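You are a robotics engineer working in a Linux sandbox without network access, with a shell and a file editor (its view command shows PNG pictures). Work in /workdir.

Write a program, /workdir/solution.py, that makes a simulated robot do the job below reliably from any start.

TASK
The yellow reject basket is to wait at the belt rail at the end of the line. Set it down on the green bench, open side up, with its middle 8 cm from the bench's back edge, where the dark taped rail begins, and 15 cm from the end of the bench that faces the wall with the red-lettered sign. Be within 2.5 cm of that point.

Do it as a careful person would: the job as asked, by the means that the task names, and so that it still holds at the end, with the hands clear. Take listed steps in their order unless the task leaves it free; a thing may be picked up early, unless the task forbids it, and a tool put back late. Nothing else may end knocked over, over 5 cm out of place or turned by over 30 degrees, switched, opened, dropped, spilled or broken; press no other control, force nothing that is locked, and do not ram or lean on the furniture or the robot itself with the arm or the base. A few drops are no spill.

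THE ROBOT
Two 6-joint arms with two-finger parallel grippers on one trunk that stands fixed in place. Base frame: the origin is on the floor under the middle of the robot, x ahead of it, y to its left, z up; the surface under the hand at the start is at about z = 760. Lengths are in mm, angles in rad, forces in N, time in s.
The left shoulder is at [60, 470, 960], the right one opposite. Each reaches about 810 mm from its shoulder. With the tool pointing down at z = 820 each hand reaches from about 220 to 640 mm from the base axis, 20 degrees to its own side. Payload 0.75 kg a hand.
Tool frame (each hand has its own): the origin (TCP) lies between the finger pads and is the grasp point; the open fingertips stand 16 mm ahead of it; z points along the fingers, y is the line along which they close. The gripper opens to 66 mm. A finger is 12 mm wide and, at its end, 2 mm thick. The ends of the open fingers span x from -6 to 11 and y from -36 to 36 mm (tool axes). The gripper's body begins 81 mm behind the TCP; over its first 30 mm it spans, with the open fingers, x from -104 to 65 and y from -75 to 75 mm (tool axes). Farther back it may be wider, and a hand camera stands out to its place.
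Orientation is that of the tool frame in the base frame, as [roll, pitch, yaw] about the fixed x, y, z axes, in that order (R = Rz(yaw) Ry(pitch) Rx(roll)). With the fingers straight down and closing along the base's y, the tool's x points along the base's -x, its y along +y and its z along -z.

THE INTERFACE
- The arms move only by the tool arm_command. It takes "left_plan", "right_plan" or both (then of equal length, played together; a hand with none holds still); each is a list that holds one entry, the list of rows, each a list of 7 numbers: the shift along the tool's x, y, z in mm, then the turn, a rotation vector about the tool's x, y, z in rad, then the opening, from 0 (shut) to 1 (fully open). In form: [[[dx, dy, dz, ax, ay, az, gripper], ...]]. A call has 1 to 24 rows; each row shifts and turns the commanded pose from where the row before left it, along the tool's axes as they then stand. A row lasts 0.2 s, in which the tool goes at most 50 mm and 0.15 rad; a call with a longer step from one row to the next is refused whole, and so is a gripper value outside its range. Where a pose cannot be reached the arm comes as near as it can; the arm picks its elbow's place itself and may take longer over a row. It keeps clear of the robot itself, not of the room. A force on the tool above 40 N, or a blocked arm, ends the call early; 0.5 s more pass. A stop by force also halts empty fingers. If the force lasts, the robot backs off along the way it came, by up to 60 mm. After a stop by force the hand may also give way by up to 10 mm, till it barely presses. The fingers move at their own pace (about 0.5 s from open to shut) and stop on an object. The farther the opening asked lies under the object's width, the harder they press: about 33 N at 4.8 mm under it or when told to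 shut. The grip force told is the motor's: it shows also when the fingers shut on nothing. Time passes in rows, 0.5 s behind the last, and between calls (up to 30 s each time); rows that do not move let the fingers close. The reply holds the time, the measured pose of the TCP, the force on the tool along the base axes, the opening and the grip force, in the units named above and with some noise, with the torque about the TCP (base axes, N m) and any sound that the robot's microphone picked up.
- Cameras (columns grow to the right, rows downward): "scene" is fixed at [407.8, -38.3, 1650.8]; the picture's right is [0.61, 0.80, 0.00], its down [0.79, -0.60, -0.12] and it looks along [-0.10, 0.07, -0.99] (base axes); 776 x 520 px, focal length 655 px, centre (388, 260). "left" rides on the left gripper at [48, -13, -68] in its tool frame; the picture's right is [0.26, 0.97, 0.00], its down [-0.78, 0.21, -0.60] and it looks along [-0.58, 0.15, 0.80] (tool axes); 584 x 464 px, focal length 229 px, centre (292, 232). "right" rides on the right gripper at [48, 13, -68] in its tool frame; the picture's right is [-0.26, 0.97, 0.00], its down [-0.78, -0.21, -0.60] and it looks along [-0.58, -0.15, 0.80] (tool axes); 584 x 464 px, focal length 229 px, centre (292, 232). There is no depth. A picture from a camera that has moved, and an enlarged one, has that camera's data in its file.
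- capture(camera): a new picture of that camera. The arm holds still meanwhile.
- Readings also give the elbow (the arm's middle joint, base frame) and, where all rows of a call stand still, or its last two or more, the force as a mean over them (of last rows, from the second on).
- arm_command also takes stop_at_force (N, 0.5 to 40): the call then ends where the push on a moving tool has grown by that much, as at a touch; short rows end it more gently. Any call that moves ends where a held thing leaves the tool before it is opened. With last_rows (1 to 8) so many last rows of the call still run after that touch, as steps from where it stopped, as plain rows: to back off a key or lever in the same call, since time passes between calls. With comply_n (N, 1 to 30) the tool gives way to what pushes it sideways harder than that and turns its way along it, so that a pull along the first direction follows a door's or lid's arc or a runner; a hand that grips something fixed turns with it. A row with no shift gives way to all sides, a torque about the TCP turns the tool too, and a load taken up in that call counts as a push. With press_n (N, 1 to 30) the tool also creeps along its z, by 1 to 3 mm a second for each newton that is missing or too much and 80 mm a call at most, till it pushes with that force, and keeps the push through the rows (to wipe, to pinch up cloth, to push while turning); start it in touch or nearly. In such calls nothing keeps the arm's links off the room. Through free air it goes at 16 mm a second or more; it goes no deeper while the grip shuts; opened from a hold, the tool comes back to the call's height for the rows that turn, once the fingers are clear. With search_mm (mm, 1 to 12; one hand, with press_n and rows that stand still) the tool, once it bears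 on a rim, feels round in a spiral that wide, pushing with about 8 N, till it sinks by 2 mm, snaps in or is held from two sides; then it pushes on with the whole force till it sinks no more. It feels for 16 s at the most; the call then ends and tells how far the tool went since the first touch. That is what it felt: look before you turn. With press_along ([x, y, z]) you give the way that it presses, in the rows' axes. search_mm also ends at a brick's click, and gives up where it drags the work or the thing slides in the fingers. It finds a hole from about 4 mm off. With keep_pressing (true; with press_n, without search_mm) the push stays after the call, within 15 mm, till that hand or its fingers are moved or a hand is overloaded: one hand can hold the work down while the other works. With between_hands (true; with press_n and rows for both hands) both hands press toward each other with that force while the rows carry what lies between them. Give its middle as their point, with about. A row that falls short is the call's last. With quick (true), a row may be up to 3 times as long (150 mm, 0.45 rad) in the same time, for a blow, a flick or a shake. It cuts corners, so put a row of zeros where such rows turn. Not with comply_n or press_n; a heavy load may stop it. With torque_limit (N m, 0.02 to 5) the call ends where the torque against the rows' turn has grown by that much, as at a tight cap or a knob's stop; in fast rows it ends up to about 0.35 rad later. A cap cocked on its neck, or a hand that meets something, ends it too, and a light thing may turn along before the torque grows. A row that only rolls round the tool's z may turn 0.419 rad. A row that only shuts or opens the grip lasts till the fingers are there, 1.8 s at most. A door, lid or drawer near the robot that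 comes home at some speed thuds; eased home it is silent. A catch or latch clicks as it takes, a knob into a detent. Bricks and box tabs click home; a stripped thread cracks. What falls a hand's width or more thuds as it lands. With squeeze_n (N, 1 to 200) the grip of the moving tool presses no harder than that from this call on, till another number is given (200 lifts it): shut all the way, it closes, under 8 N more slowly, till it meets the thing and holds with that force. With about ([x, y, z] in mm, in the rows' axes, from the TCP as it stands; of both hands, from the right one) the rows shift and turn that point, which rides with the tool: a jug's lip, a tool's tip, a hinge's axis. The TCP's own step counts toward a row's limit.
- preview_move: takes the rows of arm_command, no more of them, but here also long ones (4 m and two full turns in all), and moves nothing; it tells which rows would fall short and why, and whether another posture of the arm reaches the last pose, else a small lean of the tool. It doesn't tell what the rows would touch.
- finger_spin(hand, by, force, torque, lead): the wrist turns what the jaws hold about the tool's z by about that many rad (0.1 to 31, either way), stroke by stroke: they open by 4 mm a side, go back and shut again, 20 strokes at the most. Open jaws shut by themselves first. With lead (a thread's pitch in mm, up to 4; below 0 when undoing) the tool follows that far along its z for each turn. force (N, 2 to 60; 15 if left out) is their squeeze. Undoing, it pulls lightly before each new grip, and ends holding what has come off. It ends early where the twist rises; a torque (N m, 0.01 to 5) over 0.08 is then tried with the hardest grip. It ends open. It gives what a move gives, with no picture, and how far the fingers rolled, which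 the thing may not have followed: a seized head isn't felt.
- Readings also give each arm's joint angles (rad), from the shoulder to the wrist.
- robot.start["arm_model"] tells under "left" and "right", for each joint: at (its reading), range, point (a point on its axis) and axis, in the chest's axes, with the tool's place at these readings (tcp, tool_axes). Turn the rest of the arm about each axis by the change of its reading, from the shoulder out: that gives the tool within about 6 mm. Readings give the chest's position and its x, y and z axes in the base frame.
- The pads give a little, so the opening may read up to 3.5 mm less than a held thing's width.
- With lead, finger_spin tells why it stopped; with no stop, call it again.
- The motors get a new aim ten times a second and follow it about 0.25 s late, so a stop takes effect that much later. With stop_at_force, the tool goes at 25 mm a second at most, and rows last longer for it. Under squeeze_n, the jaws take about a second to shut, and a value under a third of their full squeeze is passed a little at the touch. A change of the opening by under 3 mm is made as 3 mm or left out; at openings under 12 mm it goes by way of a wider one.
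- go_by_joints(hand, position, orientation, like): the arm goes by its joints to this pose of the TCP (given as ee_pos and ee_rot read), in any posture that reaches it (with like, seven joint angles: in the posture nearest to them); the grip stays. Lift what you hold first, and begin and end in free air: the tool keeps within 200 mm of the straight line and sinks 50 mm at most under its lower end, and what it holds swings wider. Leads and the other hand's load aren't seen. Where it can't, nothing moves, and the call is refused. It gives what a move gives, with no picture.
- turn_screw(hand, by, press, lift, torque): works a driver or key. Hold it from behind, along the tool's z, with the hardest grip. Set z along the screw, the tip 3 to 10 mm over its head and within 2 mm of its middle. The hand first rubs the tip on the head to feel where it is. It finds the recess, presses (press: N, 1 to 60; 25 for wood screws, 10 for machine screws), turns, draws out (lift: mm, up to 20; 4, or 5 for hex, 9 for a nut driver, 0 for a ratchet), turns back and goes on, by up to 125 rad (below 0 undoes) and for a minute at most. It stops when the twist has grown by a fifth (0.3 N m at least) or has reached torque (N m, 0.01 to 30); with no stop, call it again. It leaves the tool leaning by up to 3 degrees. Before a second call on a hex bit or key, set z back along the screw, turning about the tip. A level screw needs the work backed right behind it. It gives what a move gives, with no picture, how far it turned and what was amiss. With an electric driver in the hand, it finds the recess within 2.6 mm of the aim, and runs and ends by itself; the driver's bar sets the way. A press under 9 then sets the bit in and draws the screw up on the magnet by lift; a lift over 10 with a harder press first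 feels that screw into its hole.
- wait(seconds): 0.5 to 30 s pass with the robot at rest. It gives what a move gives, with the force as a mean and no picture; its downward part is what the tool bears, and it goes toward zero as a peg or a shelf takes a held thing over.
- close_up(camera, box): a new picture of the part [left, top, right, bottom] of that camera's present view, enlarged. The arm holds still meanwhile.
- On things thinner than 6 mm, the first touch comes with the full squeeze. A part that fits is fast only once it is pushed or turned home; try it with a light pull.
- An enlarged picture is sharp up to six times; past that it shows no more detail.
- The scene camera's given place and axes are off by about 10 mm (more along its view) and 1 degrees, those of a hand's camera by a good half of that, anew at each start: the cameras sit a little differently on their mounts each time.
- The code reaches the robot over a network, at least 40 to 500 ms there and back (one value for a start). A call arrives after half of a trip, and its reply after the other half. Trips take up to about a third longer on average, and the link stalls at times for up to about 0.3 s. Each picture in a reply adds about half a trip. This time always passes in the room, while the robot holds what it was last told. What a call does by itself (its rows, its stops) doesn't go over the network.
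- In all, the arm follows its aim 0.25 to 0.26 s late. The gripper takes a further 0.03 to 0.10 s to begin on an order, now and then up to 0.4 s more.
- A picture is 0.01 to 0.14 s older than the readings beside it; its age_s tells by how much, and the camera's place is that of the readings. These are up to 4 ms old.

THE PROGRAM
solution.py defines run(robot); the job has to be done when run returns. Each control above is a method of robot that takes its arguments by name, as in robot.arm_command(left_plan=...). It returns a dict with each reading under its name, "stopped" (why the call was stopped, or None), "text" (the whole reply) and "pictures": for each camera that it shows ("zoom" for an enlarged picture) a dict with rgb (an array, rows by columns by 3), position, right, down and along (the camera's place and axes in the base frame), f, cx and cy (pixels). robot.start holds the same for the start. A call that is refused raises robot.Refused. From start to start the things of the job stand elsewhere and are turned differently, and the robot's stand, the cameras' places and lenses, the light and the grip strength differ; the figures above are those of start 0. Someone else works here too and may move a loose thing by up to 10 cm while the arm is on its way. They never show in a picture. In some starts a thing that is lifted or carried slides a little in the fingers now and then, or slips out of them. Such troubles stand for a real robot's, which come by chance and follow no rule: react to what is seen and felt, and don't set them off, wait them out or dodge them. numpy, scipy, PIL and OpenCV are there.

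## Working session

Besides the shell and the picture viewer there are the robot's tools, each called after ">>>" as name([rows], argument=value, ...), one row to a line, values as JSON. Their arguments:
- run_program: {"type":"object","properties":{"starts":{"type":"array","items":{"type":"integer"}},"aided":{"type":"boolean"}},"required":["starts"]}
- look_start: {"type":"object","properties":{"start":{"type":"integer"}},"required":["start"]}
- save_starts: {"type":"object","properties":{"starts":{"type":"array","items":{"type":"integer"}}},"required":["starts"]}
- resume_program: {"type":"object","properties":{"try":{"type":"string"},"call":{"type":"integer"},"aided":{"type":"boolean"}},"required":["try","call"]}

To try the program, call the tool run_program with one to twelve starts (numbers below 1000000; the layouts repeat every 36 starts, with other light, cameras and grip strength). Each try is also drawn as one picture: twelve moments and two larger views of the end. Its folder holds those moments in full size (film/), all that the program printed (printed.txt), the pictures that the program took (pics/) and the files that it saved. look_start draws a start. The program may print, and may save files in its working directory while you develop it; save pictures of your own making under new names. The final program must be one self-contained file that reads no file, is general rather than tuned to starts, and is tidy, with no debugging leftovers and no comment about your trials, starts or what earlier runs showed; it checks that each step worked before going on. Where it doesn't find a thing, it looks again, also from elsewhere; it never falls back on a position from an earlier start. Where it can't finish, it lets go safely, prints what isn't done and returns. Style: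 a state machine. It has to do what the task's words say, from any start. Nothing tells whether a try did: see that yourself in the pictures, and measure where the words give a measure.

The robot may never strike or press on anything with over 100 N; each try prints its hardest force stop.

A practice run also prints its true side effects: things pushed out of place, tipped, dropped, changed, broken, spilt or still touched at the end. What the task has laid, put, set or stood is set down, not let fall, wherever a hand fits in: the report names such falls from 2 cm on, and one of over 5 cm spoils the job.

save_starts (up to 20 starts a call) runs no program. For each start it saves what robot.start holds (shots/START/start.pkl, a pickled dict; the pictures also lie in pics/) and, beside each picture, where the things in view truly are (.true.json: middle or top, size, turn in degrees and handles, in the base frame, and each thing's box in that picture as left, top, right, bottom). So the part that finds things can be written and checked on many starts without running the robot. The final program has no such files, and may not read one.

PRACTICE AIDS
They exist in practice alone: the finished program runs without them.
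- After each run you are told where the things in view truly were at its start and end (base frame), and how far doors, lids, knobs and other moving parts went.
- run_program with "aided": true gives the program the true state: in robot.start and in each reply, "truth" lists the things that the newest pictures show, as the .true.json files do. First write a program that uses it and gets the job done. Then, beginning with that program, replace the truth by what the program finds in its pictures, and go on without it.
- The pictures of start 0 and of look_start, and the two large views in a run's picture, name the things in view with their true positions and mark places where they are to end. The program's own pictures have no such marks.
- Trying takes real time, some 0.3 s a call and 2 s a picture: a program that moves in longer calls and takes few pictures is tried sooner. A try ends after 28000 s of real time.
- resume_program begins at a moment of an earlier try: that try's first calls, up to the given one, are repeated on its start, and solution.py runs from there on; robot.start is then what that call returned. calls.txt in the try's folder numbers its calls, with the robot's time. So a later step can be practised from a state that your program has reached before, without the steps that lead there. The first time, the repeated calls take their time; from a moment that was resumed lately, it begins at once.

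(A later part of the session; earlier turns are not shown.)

```bash
cd /workdir && python3 -c "
import math
d={132:((468,-247),(374,2099)),133:((471,-143),(374,2199)),134:((470,-146),(374,2199)),135:((467,-157),(374,2199)),136:((472,-146),(374,2199)),137:((469,-158),(374,2199)),138:((527,-300),(424,2049)),139:((471,-146),(374,2199)),140:((470,-148),(374,2199)),141:((520,-407),(424,1949)),142:((468,-148),(374,2199)),143:((518,-147),(424,2199))}
for k,(p,b) in d.items():
    print(k, round(math.hypot(p[0]-b[0]-96,p[1]-b[1]+2349),1))
"; cat solution.py
```

```text
132 3.6
133 7.1
134 4.0
135 7.6
136 4.5
137 8.1
138 7.0
139 4.1
140 2.0
141 7.0
142 2.8
143 3.6
"""Sets the yellow reject basket down by the belt rail, at the bench end that faces the red-lettered sign.

The basket is pinched by a long wall, carried just clear of the bench and turned to lie along the rail,
so that its whole foot stands on the bench. Where no hand reaches both basket and goal, one hand
first sets it down in the middle for the other. After each move the result is measured in a picture.
"""
from collections import Counter
from dataclasses import dataclass, replace
from enum import Enum, auto
from itertools import product
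from typing import NamedTuple

import cv2
import numpy as np
from scipy.ndimage import binary_fill_holes, map_coordinates
from scipy.optimize import least_squares
from scipy.spatial.transform import Rotation

# Lengths are in mm, angles in rad, forces in N; places are in the robot's base frame.

# The job.
BENCH_Z = 760.0
FROM_RAIL, FROM_END = 80.0, 150.0
WANTED_MISS, FAIR_MISS, ALLOWED_MISS = 12.0, 18.0, 25.0
WANTED_SKEW = 0.2

# The basket's outline at its foot and at its rim: height, half length, half width, corner radius.
FOOT = np.array([0.0, 100.0, 54.0, 15.0])
RIM = np.array([55.0, 117.5, 71.5, 26.5])
WALL_SLOPE = np.radians(18)
GRIP_ASIDE, GRIP_HEIGHT = 60.5, 38.0

# The robot.
HANDS = ("left", "right")
SIDE = {"left": 1, "right": -1}
SHOULDER = {hand: np.array([60.0, 470.0 * SIDE[hand], 960.0]) for hand in HANDS}
WRIST_TO_TCP = 200.0
LEAST_REACH, EASY_REACH, FULL_REACH = 170.0, 550.0, 590.0
ROLL_LIMIT = 2.8
FINGER_ROOM = 55.0
SAG, JOINT_PLAY = 8.0, 26.0
MAX_ROWS = 24
UP = np.array([0.0, 0.0, 1.0])

# The handling. Speeds are in mm a row, openings are shares of the full one.
FAST, STEADY, SLOW = 35.0, 18.0, 10.0
WIDE, STRADDLE, SHUT = 1.0, 0.6, 0.0
HELD_GAP = (0.8, 18.0)
TOUCH, SET_DOWN_PUSH = 26.0, 6.0
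CARRY_LIFT, ALIGN_LIFT = 25.0, 10.0
LANE_FROM_RAIL = 160.0
HOVER = 70.0
LOOKOUT_RANGE = 250.0
MAX_MOVES = 10


# ---------------------------------------------------------------- geometry

def turn(axis, angle):
    return Rotation.from_euler(axis, angle).as_matrix()


def heading(angle):
    return np.array([np.cos(angle), np.sin(angle)])


def bearing(vector):
    return np.arctan2(vector[1], vector[0])


def wrap(angle, period=2 * np.pi):
    return (angle + period / 2) % period - period / 2


def at_height(xy, z):
    xy = np.asarray(xy, float)
    return np.concatenate([xy, np.full(xy.shape[:-1] + (1,), z)], axis=-1)


def box(xs, ys, zs):
    return np.array(list(product(xs, ys, zs)), float)


class Spot(NamedTuple):
    """A place on the bench and a heading; for the basket, that of its long side."""
    xy: np.ndarray
    yaw: float

    def to_local(self, xy):
        return (xy - self.xy) @ np.column_stack([heading(self.yaw), heading(self.yaw + np.pi / 2)])

    def to_base(self, local):
        return self.xy + np.asarray(local) @ np.array([heading(self.yaw), heading(self.yaw + np.pi / 2)])

    def distance(self, other):
        return np.linalg.norm(other.xy - self.xy)

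    def skew(self, other):
        """The least turn that lays a basket at this spot like one at the other."""
        return wrap(other.yaw - self.yaw, np.pi)

    def moved(self, shift, angle=0.0):
        return Spot(self.xy + shift, self.yaw + angle)

    def outside(self, xy, outline):
        """Signed distance of points from one of the outlines of a basket that stands here."""
        radius = outline[3]
        q = np.abs(self.to_local(xy)) - (outline[1:3] - radius)
        return np.linalg.norm(np.maximum(q, 0), axis=-1) + np.minimum(q.max(axis=-1), 0) - radius


class Pose(NamedTuple):
    """A tool's position and its axes, as columns."""
    position: np.ndarray
    axes: np.ndarray

    @property
    def wrist(self):
        return self.position - WRIST_TO_TCP * self.axes[:, 2]

    def raised(self, by):
        return Pose(self.position + by * UP, self.axes)

    def backed_off(self, along_fingers, toward_camera=0.0):
        return Pose(self.position + self.axes @ [toward_camera, 0.0, -along_fingers], self.axes)


def tool_pose(readings, hand):
    return Pose(np.array(readings[hand + "_ee_pos"], float), turn("xyz", readings[hand + "_ee_rot"]))


def pointing(yaw, pitch=0.0, lean=0.0):
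    """Tool axes with the camera facing yaw; the fingers point down, pitched ahead and leaning to the left."""
    return turn("z", yaw) @ turn("y", -pitch) @ turn("x", lean) @ np.diag([-1.0, 1.0, -1.0])


def from_wrist(wrist, axes):
    return Pose(wrist + WRIST_TO_TCP * axes[:, 2], axes)


# ---------------------------------------------------------------- pictures

@dataclass(frozen=True)
class Camera:
    """A pinhole camera (axes: right, down, along, as rows) and the doubt in its two tilts and its height."""
    position: np.ndarray
    axes: np.ndarray
    focal: float
    centre: np.ndarray
    pivot: np.ndarray
    doubt: np.ndarray

    def project(self, points):
        local = (points - self.position) @ self.axes.T
        return self.centre + self.focal * local[..., :2] / np.maximum(local[..., 2:], 1.0)

    def rays(self, pixels):
        return at_height((pixels - self.centre) / self.focal, 1.0) @ self.axes

    def on_level(self, pixels, z):
        """Where the rays through these pixels meet the level z."""
        rays = self.rays(pixels)
        return self.position[:2] + rays[..., :2] * (z - self.position[2]) / np.minimum(rays[..., 2:], -0.02)

    def corrected(self, correction):
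        tilt_x, tilt_y, rise = correction
        tilt = Rotation.from_rotvec([tilt_x, tilt_y, 0.0]).as_matrix()
        position = self.pivot + tilt @ (self.position - self.pivot) + rise * UP
        return replace(self, position=position, axes=self.axes @ tilt.T, doubt=np.zeros(3))


class View(NamedTuple):
    """A picture, its camera and the pixels that the robot doesn't hide."""
    rgb: np.ndarray
    camera: Camera
    clear: np.ndarray

    def corrected(self, correction):
        return self._replace(camera=self.camera.corrected(correction))

    def colour_gains(self):
        """Gains that cancel the camera's colour cast, judged by the robot's own dark grey parts."""
        colours = cv2.GaussianBlur(self.rgb.astype(np.float32), (0, 0), 2)[~grow(self.clear, 12)]
        dark = colours[(colours.min(axis=1) > 10) & (colours.mean(axis=1) < 120)]
        gains = np.median(dark.mean(axis=1, keepdims=True) / dark, axis=0) if len(dark) > 1000 else np.ones(3)
        return gains / gains.min()

    def balanced(self, gains):
        return self._replace(rgb=np.minimum(self.rgb * gains, 255).astype(np.uint8))

    def hsv(self):
        return cv2.split(cv2.cvtColor(cv2.GaussianBlur(self.rgb, (0, 0), 0.7), cv2.COLOR_RGB2HSV))


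def arm_parts(readings, hand, fingers_only):
    """Point sets whose convex hulls enclose the fingers, the gripper and the arm's links."""
    tool = tool_pose(readings, hand)
    half = readings[hand + "_finger_gap"] / 2
    finger = np.vstack([box((-11, 11), (half - 5, half + 8), (21,)),
                        box((-24, 24), (half - 5, half + 65), (-52,))])
    shapes, links = [finger, finger * [1, -1, 1]], []
    if not fingers_only:
        shapes += [box((-40, 40), (-85, 85), (-55, -125)), box((-125, 70), (-35, 35), (-55, -150))]
        joints = [tool.backed_off(110).position, tool.wrist, np.array(readings[hand + "_elbow"]), SHOULDER[hand]]
        girth = box((-40, 40), (-40, 40), (-40, 40))
        links = [np.vstack([a + girth, b + girth]) for a, b in zip(joints, joints[1:])]
    return [tool.position + shape @ tool.axes.T for shape in shapes] + links


def make_view(picture, name, readings):
    position = np.array(picture["position"], float)
    on_hand = name in HANDS
    camera = Camera(position, np.array([picture[axis] for axis in ("right", "down", "along")], float),
                    picture["f"], np.array([picture["cx"], picture["cy"]]) - 0.5,
                    pivot=tool_pose(readings, name).position if on_hand else position,
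                    doubt=np.array([0.07, 0.07, 12.0] if on_hand else [0.003, 0.003, 20.0]))
    hidden = np.ones(picture["rgb"].shape[:2], np.uint8)
    hidden[1:-1, 1:-1] = 0
    for hand in HANDS:
        for part in arm_parts(readings, hand, fingers_only=hand == name):
            ahead = part[(part - position) @ camera.axes[2] > 1]
            if len(ahead) > 2:
                cv2.fillConvexPoly(hidden, cv2.convexHull(camera.project(ahead).astype(np.int32)), 1)
    return View(np.ascontiguousarray(picture["rgb"]), camera, hidden == 0)


def pixels_of(mask, at_most):
    pixels = np.argwhere(mask)[:, ::-1]
    return pixels[np.random.default_rng(0).permutation(len(pixels))[:at_most]]


def grow(mask, by):
    disc = cv2.getStructuringElement(cv2.MORPH_ELLIPSE, (2 * by + 1, 2 * by + 1))
    return cv2.dilate(mask.astype(np.uint8), disc) > 0


# ---------------------------------------------------------------- finding red things

def red_mask(view):
    hue, saturation, value = view.hsv()
    return ((hue < 8) | (hue > 168)) & (saturation > 100) & (value > 60) & view.clear


def shows_sign(view):
    """Whether there is a word of red letters on a plain, pale ground."""
    _, saturation, value = view.hsv()
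    red = red_mask(view)
    count, words = cv2.connectedComponents(grow(red, 8).astype(np.uint8))
    for word in range(1, count):
        ink = red & (words == word)
        ground = (words == word) & ~grow(ink, 3)
        letters = cv2.connectedComponentsWithStats(ink.astype(np.uint8))[2][1:, cv2.CC_STAT_AREA]
        darker, lighter = np.percentile(value[ground], [15, 85])
        if (letters > 25).sum() >= 2 and darker > 0.85 * lighter and np.median(saturation[ground]) < 60:
            return True
    return False


def find_neighbour(view):
    """Points of the red basket, at the height of the rims."""
    return view.camera.on_level(pixels_of(~grow(~red_mask(view), 1), 4000), BENCH_Z + RIM[0])


# ---------------------------------------------------------------- finding the basket

class Sighting(NamedTuple):
    """The basket in a picture, and the correction of the camera that the basket's known shape gives."""
    spot: Spot
    correction: np.ndarray


def yellow_patch(view):
    """The large yellow areas of the picture, with the basket's holes filled."""
    hue, saturation, value = view.hsv()
    yellow = (hue >= 12) & (hue <= 36) & (saturation > 80) & (value > 90)
    yellow = binary_fill_holes(~grow(~grow(yellow, 2), 2))
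    _, labels, stats, _ = cv2.connectedComponentsWithStats(yellow.astype(np.uint8))
    areas = stats[:, cv2.CC_STAT_AREA]
    areas[0] = 0
    return (areas >= max(600, 0.15 * areas.max()))[labels]


def outline_misfit(camera, spot, pixels):
    """About how many pixels each pixel lies outside the silhouette of a basket at this spot."""
    distances = []
    for outline in np.linspace(FOOT, RIM, 5):
        z = BENCH_Z + outline[0]
        xy = camera.on_level(pixels, z)
        away = np.linalg.norm(at_height(xy, z) - camera.position, axis=-1)
        distances.append(spot.outside(xy, outline) * camera.focal / away)
    return np.min(distances, axis=0)


def first_guesses(camera, pixels):
    """Baskets that share a corner with the rectangle round these pixels."""
    middle, size, degrees = cv2.minAreaRect(camera.on_level(pixels, BENCH_Z + RIM[0]).astype(np.float32))
    for yaw, extent in ((np.radians(degrees), size), (np.radians(degrees + 90), size[::-1])):
        slack = RIM[1:3] - np.array(extent) / 2
        for signs in product((1, -1), repeat=2):
            yield Spot(Spot(np.array(middle), yaw).to_base(slack * signs), yaw)


def find_basket(view, expected=None):
    """Fits the basket's silhouette to the yellow patch; None unless the fit is close and well determined."""
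    patch = yellow_patch(view)
    edge = pixels_of(patch & grow(~patch, 1) & ~grow(~view.clear, 3), 400)
    if len(edge) < 80:
        return None
    probes = pixels_of(view.clear, 8000)
    is_yellow = patch[probes[:, 1], probes[:, 0]]

    def unpack(p):
        return view.camera.corrected(p[3:] * view.camera.doubt), Spot(p[:2], p[2])

    def residuals(p):
        # The camera's prior comes in many small terms, so that the robust loss doesn't discount it.
        return np.concatenate([outline_misfit(*unpack(p), edge), np.tile(p[3:] / 4, 32)])

    def overlap(p):
        inside = outline_misfit(*unpack(p), probes) < 0
        return (inside & is_yellow).sum() / max((inside | is_yellow).sum(), 1)

    def refine(p):
        limits = np.repeat([np.inf, 3.0], 3)
        for scale in (6.0, 1.2):
            result = least_squares(residuals, p, bounds=(-limits, limits), loss="cauchy", f_scale=scale,
                                   x_scale=[10, 10, 0.1, 1, 1, 1], max_nfev=20)
            p = result.x
        return result

    guesses = [*first_guesses(view.camera, pixels_of(patch, 1500)), *([expected] if expected else [])]
    starts = sorted((np.array([*guess.xy, guess.yaw, 0, 0, 0]) for guess in guesses), key=overlap)[-5:]
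    fit = max(map(refine, starts), key=lambda result: overlap(result.x) - result.cost / len(edge))
    on_edge = np.mean(np.abs(fit.fun[:len(edge)]) < 3.0)
    spread = np.sqrt(np.diag(np.linalg.inv(fit.jac.T @ fit.jac + 1e-9 * np.eye(6)))[:2].max())
    if on_edge < 0.6 or overlap(fit.x) < 0.8 or spread > 12:
        return None
    return Sighting(Spot(fit.x[:2], fit.x[2]), fit.x[3:] * view.camera.doubt)


def wall_offset(view, spot):
    """From close by, how much farther left the basket's left wall runs than it would at this spot.

    None unless a straight stretch of rim is there.
    """
    xy = view.camera.on_level(pixels_of(yellow_patch(view), 100000), BENCH_Z + RIM[0])
    along, across = (spot.to_local(xy) - [0, RIM[2]]).T
    strips = [across[(np.abs(along - middle) < 5) & (np.abs(across) < 35)] for middle in range(-75, 76, 10)]
    edges = np.array([np.percentile(strip, 99) for strip in strips if len(strip) > 20])
    if len(edges) < 9 or (np.abs(edges - np.median(edges)) < 6).sum() < 9:
        return None
    return np.median(edges)


# ---------------------------------------------------------------- finding the goal

def green_borders(view, frame, runs, lanes, at_end):
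    """Points where the green top gives way sharply to something grey, going along the frame's heading.

    At the bench's end no more colour may follow in the lane; at the rail the grey is the darker side.
    """
    xy = frame.to_base(np.stack(np.meshgrid(runs, lanes), axis=-1))
    rows_columns = np.moveaxis(view.camera.project(at_height(xy, BENCH_Z)), -1, 0)[::-1]
    layers = [*cv2.split(cv2.GaussianBlur(view.rgb.astype(np.float32), (0, 0), 0.8)), view.clear.astype(np.float32)]
    red, green, blue, clear = (map_coordinates(layer, rows_columns, order=1) for layer in layers)
    greenness = (green - red) / (green + red + 10)
    is_green = (clear > 0.99) & (greenness > 0.12)
    is_grey = (clear > 0.99) & (np.abs(greenness + 0.05) < 0.13) & (np.abs(green - blue) < 0.15 * (green + blue))
< truncated lines 381-571 >
...ets the hand sink till something bears it; gives how far it sank."""
        before = self.pose(hand)
        self.send(hand, np.zeros((15, 6)), press_n=SET_DOWN_PUSH, press_along=(-UP @ before.axes).tolist())
        self.aim[hand] = self.pose(hand)
        return before.position[2] - self.pose(hand).position[2]

    def swing(self, hand, pose):
        """Takes the hand through free air in an arc round its shoulder; False if it didn't get there."""
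        def about_shoulder(p):
            wrist = p.wrist - SHOULDER[hand]
            return np.array([bearing(wrist), np.hypot(*wrist[:2]), wrist[2]]), turn("z", -bearing(wrist)) @ p.axes

        (start, start_axes), (end, end_axes) = about_shoulder(self.aim[hand]), about_shoulder(pose)
        twist = Rotation.from_matrix(start_axes.T @ end_axes).as_rotvec()
        arc = []
        for done in np.linspace(0.25, 1, 4):
            angle, out, height = start + done * (end - start)
            axes = turn("z", angle) @ start_axes @ Rotation.from_rotvec(done * twist).as_matrix()
            arc.append(from_wrist(SHOULDER[hand] + at_height(out * heading(angle), height), axes))
        return self.follow(hand, arc, FAST) and self.settle(hand, pose, within=25.0) < 25.0

    def reset_aim(self, hand, pose):
        """Commands a pose close by outright, since stops and pressing shift the command by unknown amounts."""
        self.readings = self.robot.go_by_joints(hand=hand, position=pose.raised(SAG).position.tolist(),
                                                orientation=Rotation.from_matrix(pose.axes).as_euler("xyz").tolist(),
                                                like=self.readings[hand + "_joint angles"])
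        self.aim[hand] = self.pose(hand) if self.readings["stopped"] else pose

    def park(self):
        """Swings both arms out to the sides, clear of the work and of the scene camera's view."""
        for hand in HANDS:
            if self.miss(hand, park_pose(hand)) > 25.0:
                self.opening[hand] = WIDE
                if self.swing(hand, park_pose(hand)):
                    self.reset_aim(hand, park_pose(hand))
        return all(self.miss(hand, park_pose(hand)) < 50.0 for hand in HANDS)


# ---------------------------------------------------------------- the job

class State(Enum):
    FIND_SIGN = auto()
    SURVEY = auto()
    SEARCH = auto()
    PLAN = auto()
    APPROACH = auto()
    HOVER = auto()
    GRASP = auto()
    CARRY = auto()
    ALIGN = auto()
    SET_DOWN = auto()
    RELEASE = auto()
    GIVE_UP = auto()
    DONE = auto()


class Job:
    """The state machine: each state is a method that gives the next state."""

    def __init__(self, robot):
        self.arms = Arms(robot)
        self.sides = tuple(SIDE.values())           # the bench ends that may be the one asked for
        self.corrections = {}                       # for each camera, from a sighting of the basket
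        self.scene_basket = self.scene_goal = None  # as the corrected scene camera sees them
        self.basket = self.goal = self.neighbour = None
        self.measured = False                       # whether basket and goal come from one camera position
        self.move = None
        self.to_goal = False                        # whether the move ends at the goal
        self.held = None                            # the basket's spot as the working hand reckons it
        self.moves_begun = self.touch_ups = 0
        self.failed_grips = Counter()               # by hand and facing
        self.trouble = None

    def step(self, state):
        return getattr(self, state.name.lower())()

    def fail(self, trouble):
        self.trouble = trouble
        return State.GIVE_UP

    def scene_view(self):
        view = self.arms.look("scene")
        return view.corrected(self.corrections["scene"]) if "scene" in self.corrections else view

    def goal_in(self, view):
        goals = list(filter(None, (find_goal(view, side) for side in self.sides)))
        return goals[0] if len(goals) == 1 else None

    def find_sign(self):
        """Looks at the side walls to learn which end of the bench is meant."""
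        self.arms.park()
        for direction, hand in product((1.05, 1.45), reversed(HANDS)):
            self.arms.swing(hand, wall_pose(hand, SIDE[hand] * direction))
            if shows_sign(self.arms.look(hand)):
                self.sides = (SIDE[hand],)
                break
        else:
            print("The red-lettered sign wasn't seen; going by the one bench end that is within reach.")
        return State.SURVEY

    def survey(self):
        """Measures basket and goal with the scene camera."""
        if not any(self.arms.park() for _ in range(2)):
            return self.fail("the arms can't be moved clear")
        view = self.scene_view()
        sighting = find_basket(view)
        self.basket = self.scene_basket = sighting and sighting.spot
        if sighting:
            view = view.corrected(sighting.correction)
            self.corrections.setdefault("scene", sighting.correction)
            self.neighbour = find_neighbour(view)
            self.scene_goal = self.scene_goal or self.goal_in(view)
        self.goal = self.scene_goal or self.goal or self.goal_in(view)
        self.measured = bool(self.basket and self.scene_goal)
        return State.PLAN if self.knows_enough() else State.SEARCH

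    def knows_enough(self):
        """Places from different cameras will do while the basket is still far from its goal."""
        return self.measured or bool(self.basket and self.goal and self.basket.distance(self.goal) > 200)

    def lookouts(self):
        """Places to point a hand camera at: round the goal once that is known, and along the bench."""
        round_goal = [(0, 0), (40, 40), (-40, -30)]
        along_bench = [np.array([360.0, self.sides[-1] * y]) for y in (300, 480, 100, -100, -300, -500)]
        while along_bench or (self.goal and round_goal):
            yield self.goal.to_base(round_goal.pop(0)) if self.goal and round_goal else along_bench.pop(0)

    def search(self):
        """Looks with the hand cameras for what the scene camera doesn't show."""
        working = None
        for xy in self.lookouts():
            hand = "left" if xy[1] > 0 else "right"
            if hand != working:
                self.arms.park()
                working = hand
            self.arms.swing(hand, overlook_pose(hand, xy))
            view = self.arms.look(hand)
            sighting = find_basket(view, self.basket)
            basket_seen = sighting and np.linalg.norm(sighting.spot.xy - xy) < LOOKOUT_RANGE
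            if basket_seen:
                view = view.corrected(sighting.correction)
                self.basket, self.neighbour = sighting.spot, find_neighbour(view)
            goal = self.goal_in(view)
            goal_seen = goal and np.linalg.norm(goal.xy - xy) < LOOKOUT_RANGE
            if goal_seen:
                self.goal = goal
            self.measured = bool(basket_seen and goal_seen)
            if self.knows_enough():
                break
        self.arms.park()
        if not self.basket:
            return self.fail("no upright yellow basket was found on the bench")
        if not self.goal:
            return self.fail("the rail and the bench's end weren't found")
        return State.PLAN

    def easiest_move(self, target, reach, clashes):
        """The easiest move to the target, with a liking for grips that haven't failed; None if there is none."""
        moves = [move for move in possible_moves(self.basket, target, self.goal)
                 if np.isfinite(move.effort(reach)) and move.clashes(self.neighbour) <= clashes]
        return min(moves, key=lambda move: move.effort(reach) + 80 * self.failed_grips[move.hand, move.facing],
                   default=None)

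    def targets(self):
        """Where the basket may go next, best first, and how far the arm may stretch for that."""
        # A goal that is only roughly known is first approached as far as the lane, for a closer look.
        final = self.goal if self.measured else Spot(in_lane(self.goal.xy, self.goal), self.goal.yaw)
        relay = Spot(in_lane(np.array([self.goal.xy[0], 0.0]), self.goal), self.goal.yaw + np.pi / 2)
        yield final, EASY_REACH
        if self.basket.distance(relay) > 40 or abs(self.basket.skew(relay)) > 0.3:
            yield relay, FULL_REACH
        yield final, FULL_REACH
        step_clear = 55 * heading(bearing(self.goal.xy - self.basket.xy))
        yield Spot(in_lane(self.basket.xy + step_clear, self.goal), self.basket.yaw), FULL_REACH

    def plan(self):
        """Ends the job if the basket is in place, else picks the next move."""
        miss = self.basket.distance(self.goal)
        last_chance = self.moves_begun >= MAX_MOVES
        wanted_miss = WANTED_MISS if self.touch_ups < 2 else FAIR_MISS
        neat = miss < wanted_miss and abs(self.basket.skew(self.goal)) < WANTED_SKEW
        if self.measured and (neat or (last_chance and miss < ALLOWED_MISS)):
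            print(f"Done: the basket stands {miss:.0f} mm from its goal.")
            return State.DONE
        if last_chance:
            return self.fail(f"it is about {miss:.0f} mm off after {MAX_MOVES} attempts")
        self.moves_begun += 1
        self.touch_ups += miss < ALLOWED_MISS
        for clashes, (target, reach) in product((0, 1), self.targets()):
            self.move = self.easiest_move(target, reach, clashes)
            if self.move:
                self.to_goal = target is self.goal
                return State.APPROACH
        return self.fail("the basket or its goal is out of reach")

    def grip_failed(self, then):
        self.failed_grips[self.move.hand, self.move.facing] += 1
        return then

    def wall_in_line(self, leeway):
        """Whether the wall runs in line with the fingers; if so, the basket's spot is refined by it."""
        hand = self.move.hand
        offset = wall_offset(self.arms.look(hand).corrected(self.corrections[hand]), self.held)
        if offset is None or abs(offset) > leeway:
            return False
        self.held = Spot(self.held.to_base([0, offset]), self.held.yaw)
        return True

    def seen_elsewhere(self):
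        """Whether the scene camera shows that the basket has been moved since the survey."""
        sighting = self.scene_basket and find_basket(self.scene_view(), self.scene_basket)
        return bool(sighting) and sighting.spot.distance(self.scene_basket) > 20

    def approach(self):
        """Brings the hand high over the basket, where its camera sees the whole of it."""
        hand, start = self.move.hand, self.move.route[0]
        sighting = self.arms.swing(hand, self.move.overview(start)) and find_basket(self.arms.look(hand), start)
        if not sighting or start.distance(sighting.spot) > 70 or abs(start.skew(sighting.spot)) > 0.25:
            return self.grip_failed(State.SURVEY)
        self.held = Spot(sighting.spot.xy, start.yaw + start.skew(sighting.spot))
        self.corrections[hand] = sighting.correction
        return State.HOVER

    def hover(self):
        """Brings the fingertips to just over the wall and checks that it is still there."""
        hand, above = self.move.hand, self.move.grip(self.held).backed_off(HOVER)
        self.arms.opening[hand] = STRADDLE
        if (self.arms.follow(hand, [above], STEADY) and self.arms.settle(hand, above, within=6.0) < 15
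                and self.wall_in_line(15)):
            return State.GRASP
        return self.grip_failed(State.RELEASE)

    def grasp(self):
        """Lowers the fingers astride the wall and shuts them on it."""
        hand, grip = self.move.hand, self.move.grip(self.held)
        self.arms.settle(hand, grip.backed_off(HOVER - 15), within=8.0)
        if (self.arms.settle(hand, grip, within=4.0, stop_at_force=TOUCH) < 10
                and self.wall_in_line(15) and not self.seen_elsewhere()):
            self.arms.set_fingers(hand, SHUT)
        return State.CARRY if self.arms.holds(hand) else self.grip_failed(State.RELEASE)

    def carry(self):
        """Lifts the basket clear of the bench and takes it along the route."""
        hand, start = self.move.hand, self.move.route[0]
        route = [spot.moved(self.held.xy - start.xy, self.held.yaw - start.yaw) for spot in self.move.route]
        lifted, *way = (self.move.grip(spot).raised(CARRY_LIFT) for spot in route)
        carried = self.arms.follow(hand, [lifted], SLOW) and self.arms.settle(hand, lifted, within=6.0) < 15
        for pose in way:
            carried = carried and self.arms.holds(hand) and self.arms.follow(hand, [pose], STEADY)
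        self.held = route[-1]
        return State.ALIGN if carried and self.arms.holds(hand) else State.SET_DOWN

    def align(self):
        """Holds the basket just over its place; at the goal, corrects it by what the scene camera shows."""
        hand = self.move.hand
        hangs_free = self.arms.settle(hand, self.move.grip(self.held).raised(ALIGN_LIFT)) < 8
        for _ in range(2 if hangs_free and self.to_goal and self.scene_goal else 0):
            lift = self.arms.pose(hand).position[2] - BENCH_Z - GRIP_HEIGHT
            sighting = find_basket(self.scene_view().corrected([0, 0, -lift]), self.scene_goal)
            if not (sighting and self.arms.holds(hand)):
                break
            shift, angle = self.scene_goal.xy - sighting.spot.xy, sighting.spot.skew(self.scene_goal)
            if not 3 < max(np.linalg.norm(shift), 100 * abs(angle)) < 80:
                break
            self.held = self.held.moved(shift, angle)
            self.arms.settle(hand, self.move.grip(self.held).raised(ALIGN_LIFT), within=2.0)
        return State.SET_DOWN

    def set_down(self):
        """Lowers the basket, if it is still held, till it sinks no more."""
        hand = self.move.hand
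        for _ in range(3):
            if not self.arms.holds(hand) or self.arms.press_down(hand) < 2.0:
                break
        return State.RELEASE

    def release(self):
        """Opens the fingers and draws them up along the wall."""
        hand = self.move.hand
        self.arms.set_fingers(hand, STRADDLE)
        self.arms.follow(hand, [self.arms.pose(hand).backed_off(120)], STEADY)
        return State.SURVEY

    def give_up(self):
        print(f"Not done: the yellow basket isn't known to stand at its place by the rail; {self.trouble}.")
        if SHUT in self.arms.opening.values():
            self.set_down()
            self.release()
        self.arms.park()
        return State.DONE


def run(robot):
    job, state = Job(robot), State.FIND_SIGN
    while state is not State.DONE:
        try:
            state = job.step(state)
        except robot.Refused as refusal:
            state = State.DONE if state is State.GIVE_UP else job.fail(f"the robot refused a call ({refusal})")
```

View /workdir/runs/027_start134/film.png

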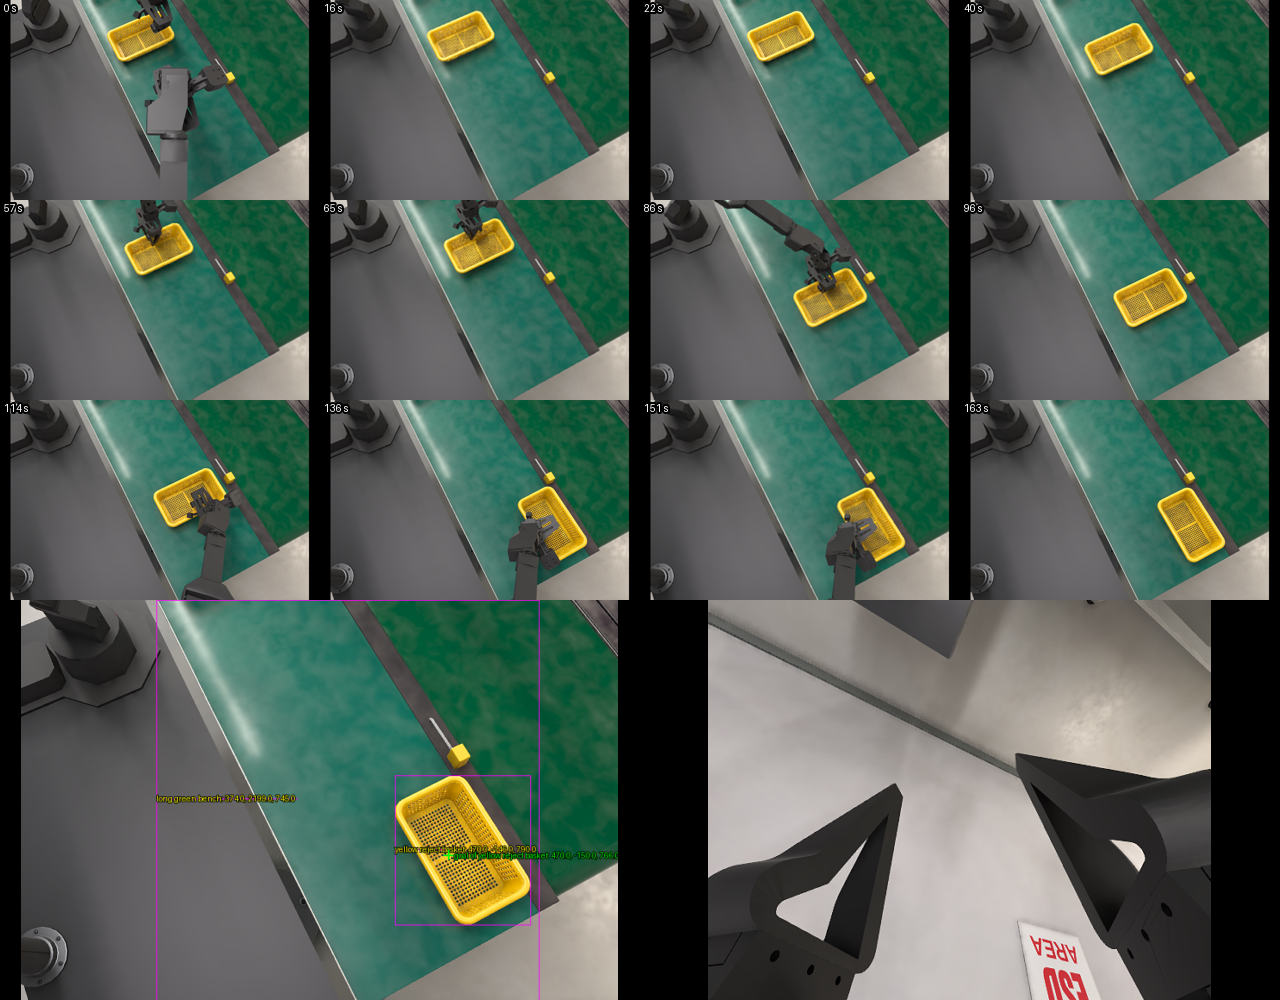

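View /workdir/runs/027_start142/film.png

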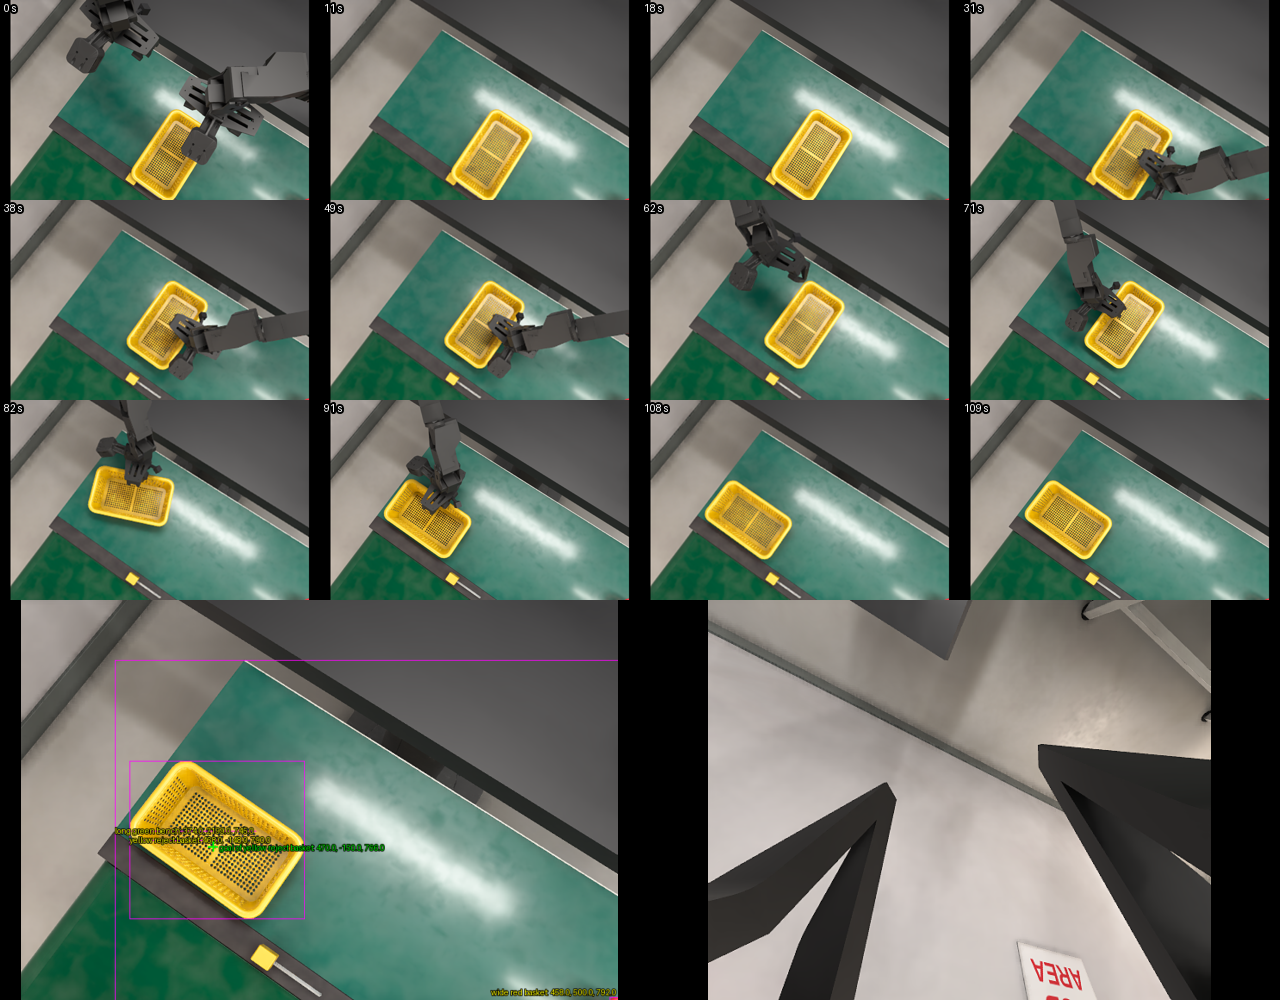

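```bash
cd /workdir && ls runs/027_start142 runs/027_start142/pics runs/027_start142/film && cut -c1-170 runs/027_start142/calls.txt | head -70; ls shots | head -50; for s in 34 70 106 142; do [ -d shots/$s ] && grep -h -A8 'red basket' shots/$s/pics/*.true.json | tr -d ' \n' | cut -c1-600; echo; done
```

```text
runs/027_start142:
calls.txt
film
film.png
pics
printed.txt
solution.py

runs/027_start142/film:
00_0s.png
01_11s.png
02_18s.png
03_31s.png
04_38s.png
05_49s.png
06_62s.png
07_71s.png
08_82s.png
09_91s.png
10_108s.png
11_109s.png

runs/027_start142/pics:
000_left.json
000_left.png
000_right.json
000_right.png
000_scene.json
000_scene.png
008_right.json
008_right.png
012_scene.json
012_scene.png
015_left.json
015_left.png
018_left.json
018_left.png
022_left.json
022_left.png
023_scene.json
023_scene.png
041_scene.json
041_scene.png
044_right.json
044_right.png
047_right.json
047_right.png
051_right.json
051_right.png
052_scene.json
052_scene.png
065_scene.json
065_scene.png
070_scene.json
070_scene.png
079_scene.json
079_scene.png
1 4.7 s arm_command
2 5.6 s go_by_joints
3 9.8 s arm_command
4 10.6 s go_by_joints
5 13.6 s arm_command
6 13.7 s capture
7 16.8 s arm_command
8 17.7 s go_by_joints
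9 17.8 s capture
10 22.9 s arm_command
11 23.0 s capture
12 25.6 s arm_command
13 26.5 s arm_command
14 26.6 s capture
15 27.7 s arm_command
16 30.7 s arm_command
17 30.8 s capture
18 31.1 s capture
19 33.3 s arm_command
20 34.7 s arm_command
21 35.8 s arm_command
22 37.6 s arm_command
23 38.6 s arm_command
24 39.6 s arm_command
25 40.5 s arm_command
26 44.1 s arm_command
27 47.7 s arm_command
28 49.3 s arm_command
29 51.4 s arm_command
30 56.2 s arm_command
31 57.1 s go_by_joints
32 57.2 s capture
33 62.3 s arm_command
34 62.5 s capture
35 65.5 s arm_command
36 66.4 s arm_command
37 66.5 s capture
38 67.6 s arm_command
39 70.4 s arm_command
40 70.5 s capture
41 70.8 s capture
42 73.3 s arm_command
43 74.5 s arm_command
44 75.5 s arm_command
45 76.6 s arm_command
46 78.4 s arm_command
47 80.2 s arm_command
48 82.0 s arm_command
49 83.9 s arm_command
50 85.5 s arm_command
51 86.5 s arm_command
52 86.6 s capture
53 88.2 s arm_command
54 89.0 s arm_command
55 89.8 s arm_command
56 90.6 s arm_command
57 90.8 s capture
58 94.8 s arm_command
59 98.4 s arm_command
60 100.9 s arm_command
61 102.9 s arm_command
62 107.5 s arm_command
63 108.4 s go_by_joints
64 108.5 s capture
0
1
10
11
12
13
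14
15
16
17
18
19
2
20
21
22
23
24
25
26
27
28
29
3
30
31
32
33
34
35
36
37
38
39
4
40
41
42
43
44
45
46
47
48
49
5
50
51
52
53
{"time_s":0.0,"things":[{"name":"yellowrejectbasket","centre":[448.0,61.0,790.0],"size":[142.0,234.0,60.0],"yaw":-90.0,"tilt":0,"foot_top_z":[760.0,820.0],"box":[148,67,294,263]},{"name":"longgreenbench","centre":[374.0,2199.0,745.0],"size":[4998.0,348.0,30.0],"yaw":-90.0,"tilt":0,"foot_top_z":[730.0,760.0],"box":[0,0,584,281]},{"name":"wideredbasket","centre":[458.0,500.0,792.0],"size":[155.0,245.0,62.0],"yaw":-90.0,"tilt":0,"foot_top_z":[760.0,823.0],"box":[420,192,584,314]}]}--{"time_s":0.0,"things":[{"name":"yellowrejectbasket","centre":[448.0,61.0,790.0],"size":[142.0,234.0,60.0],"yaw":-9
```

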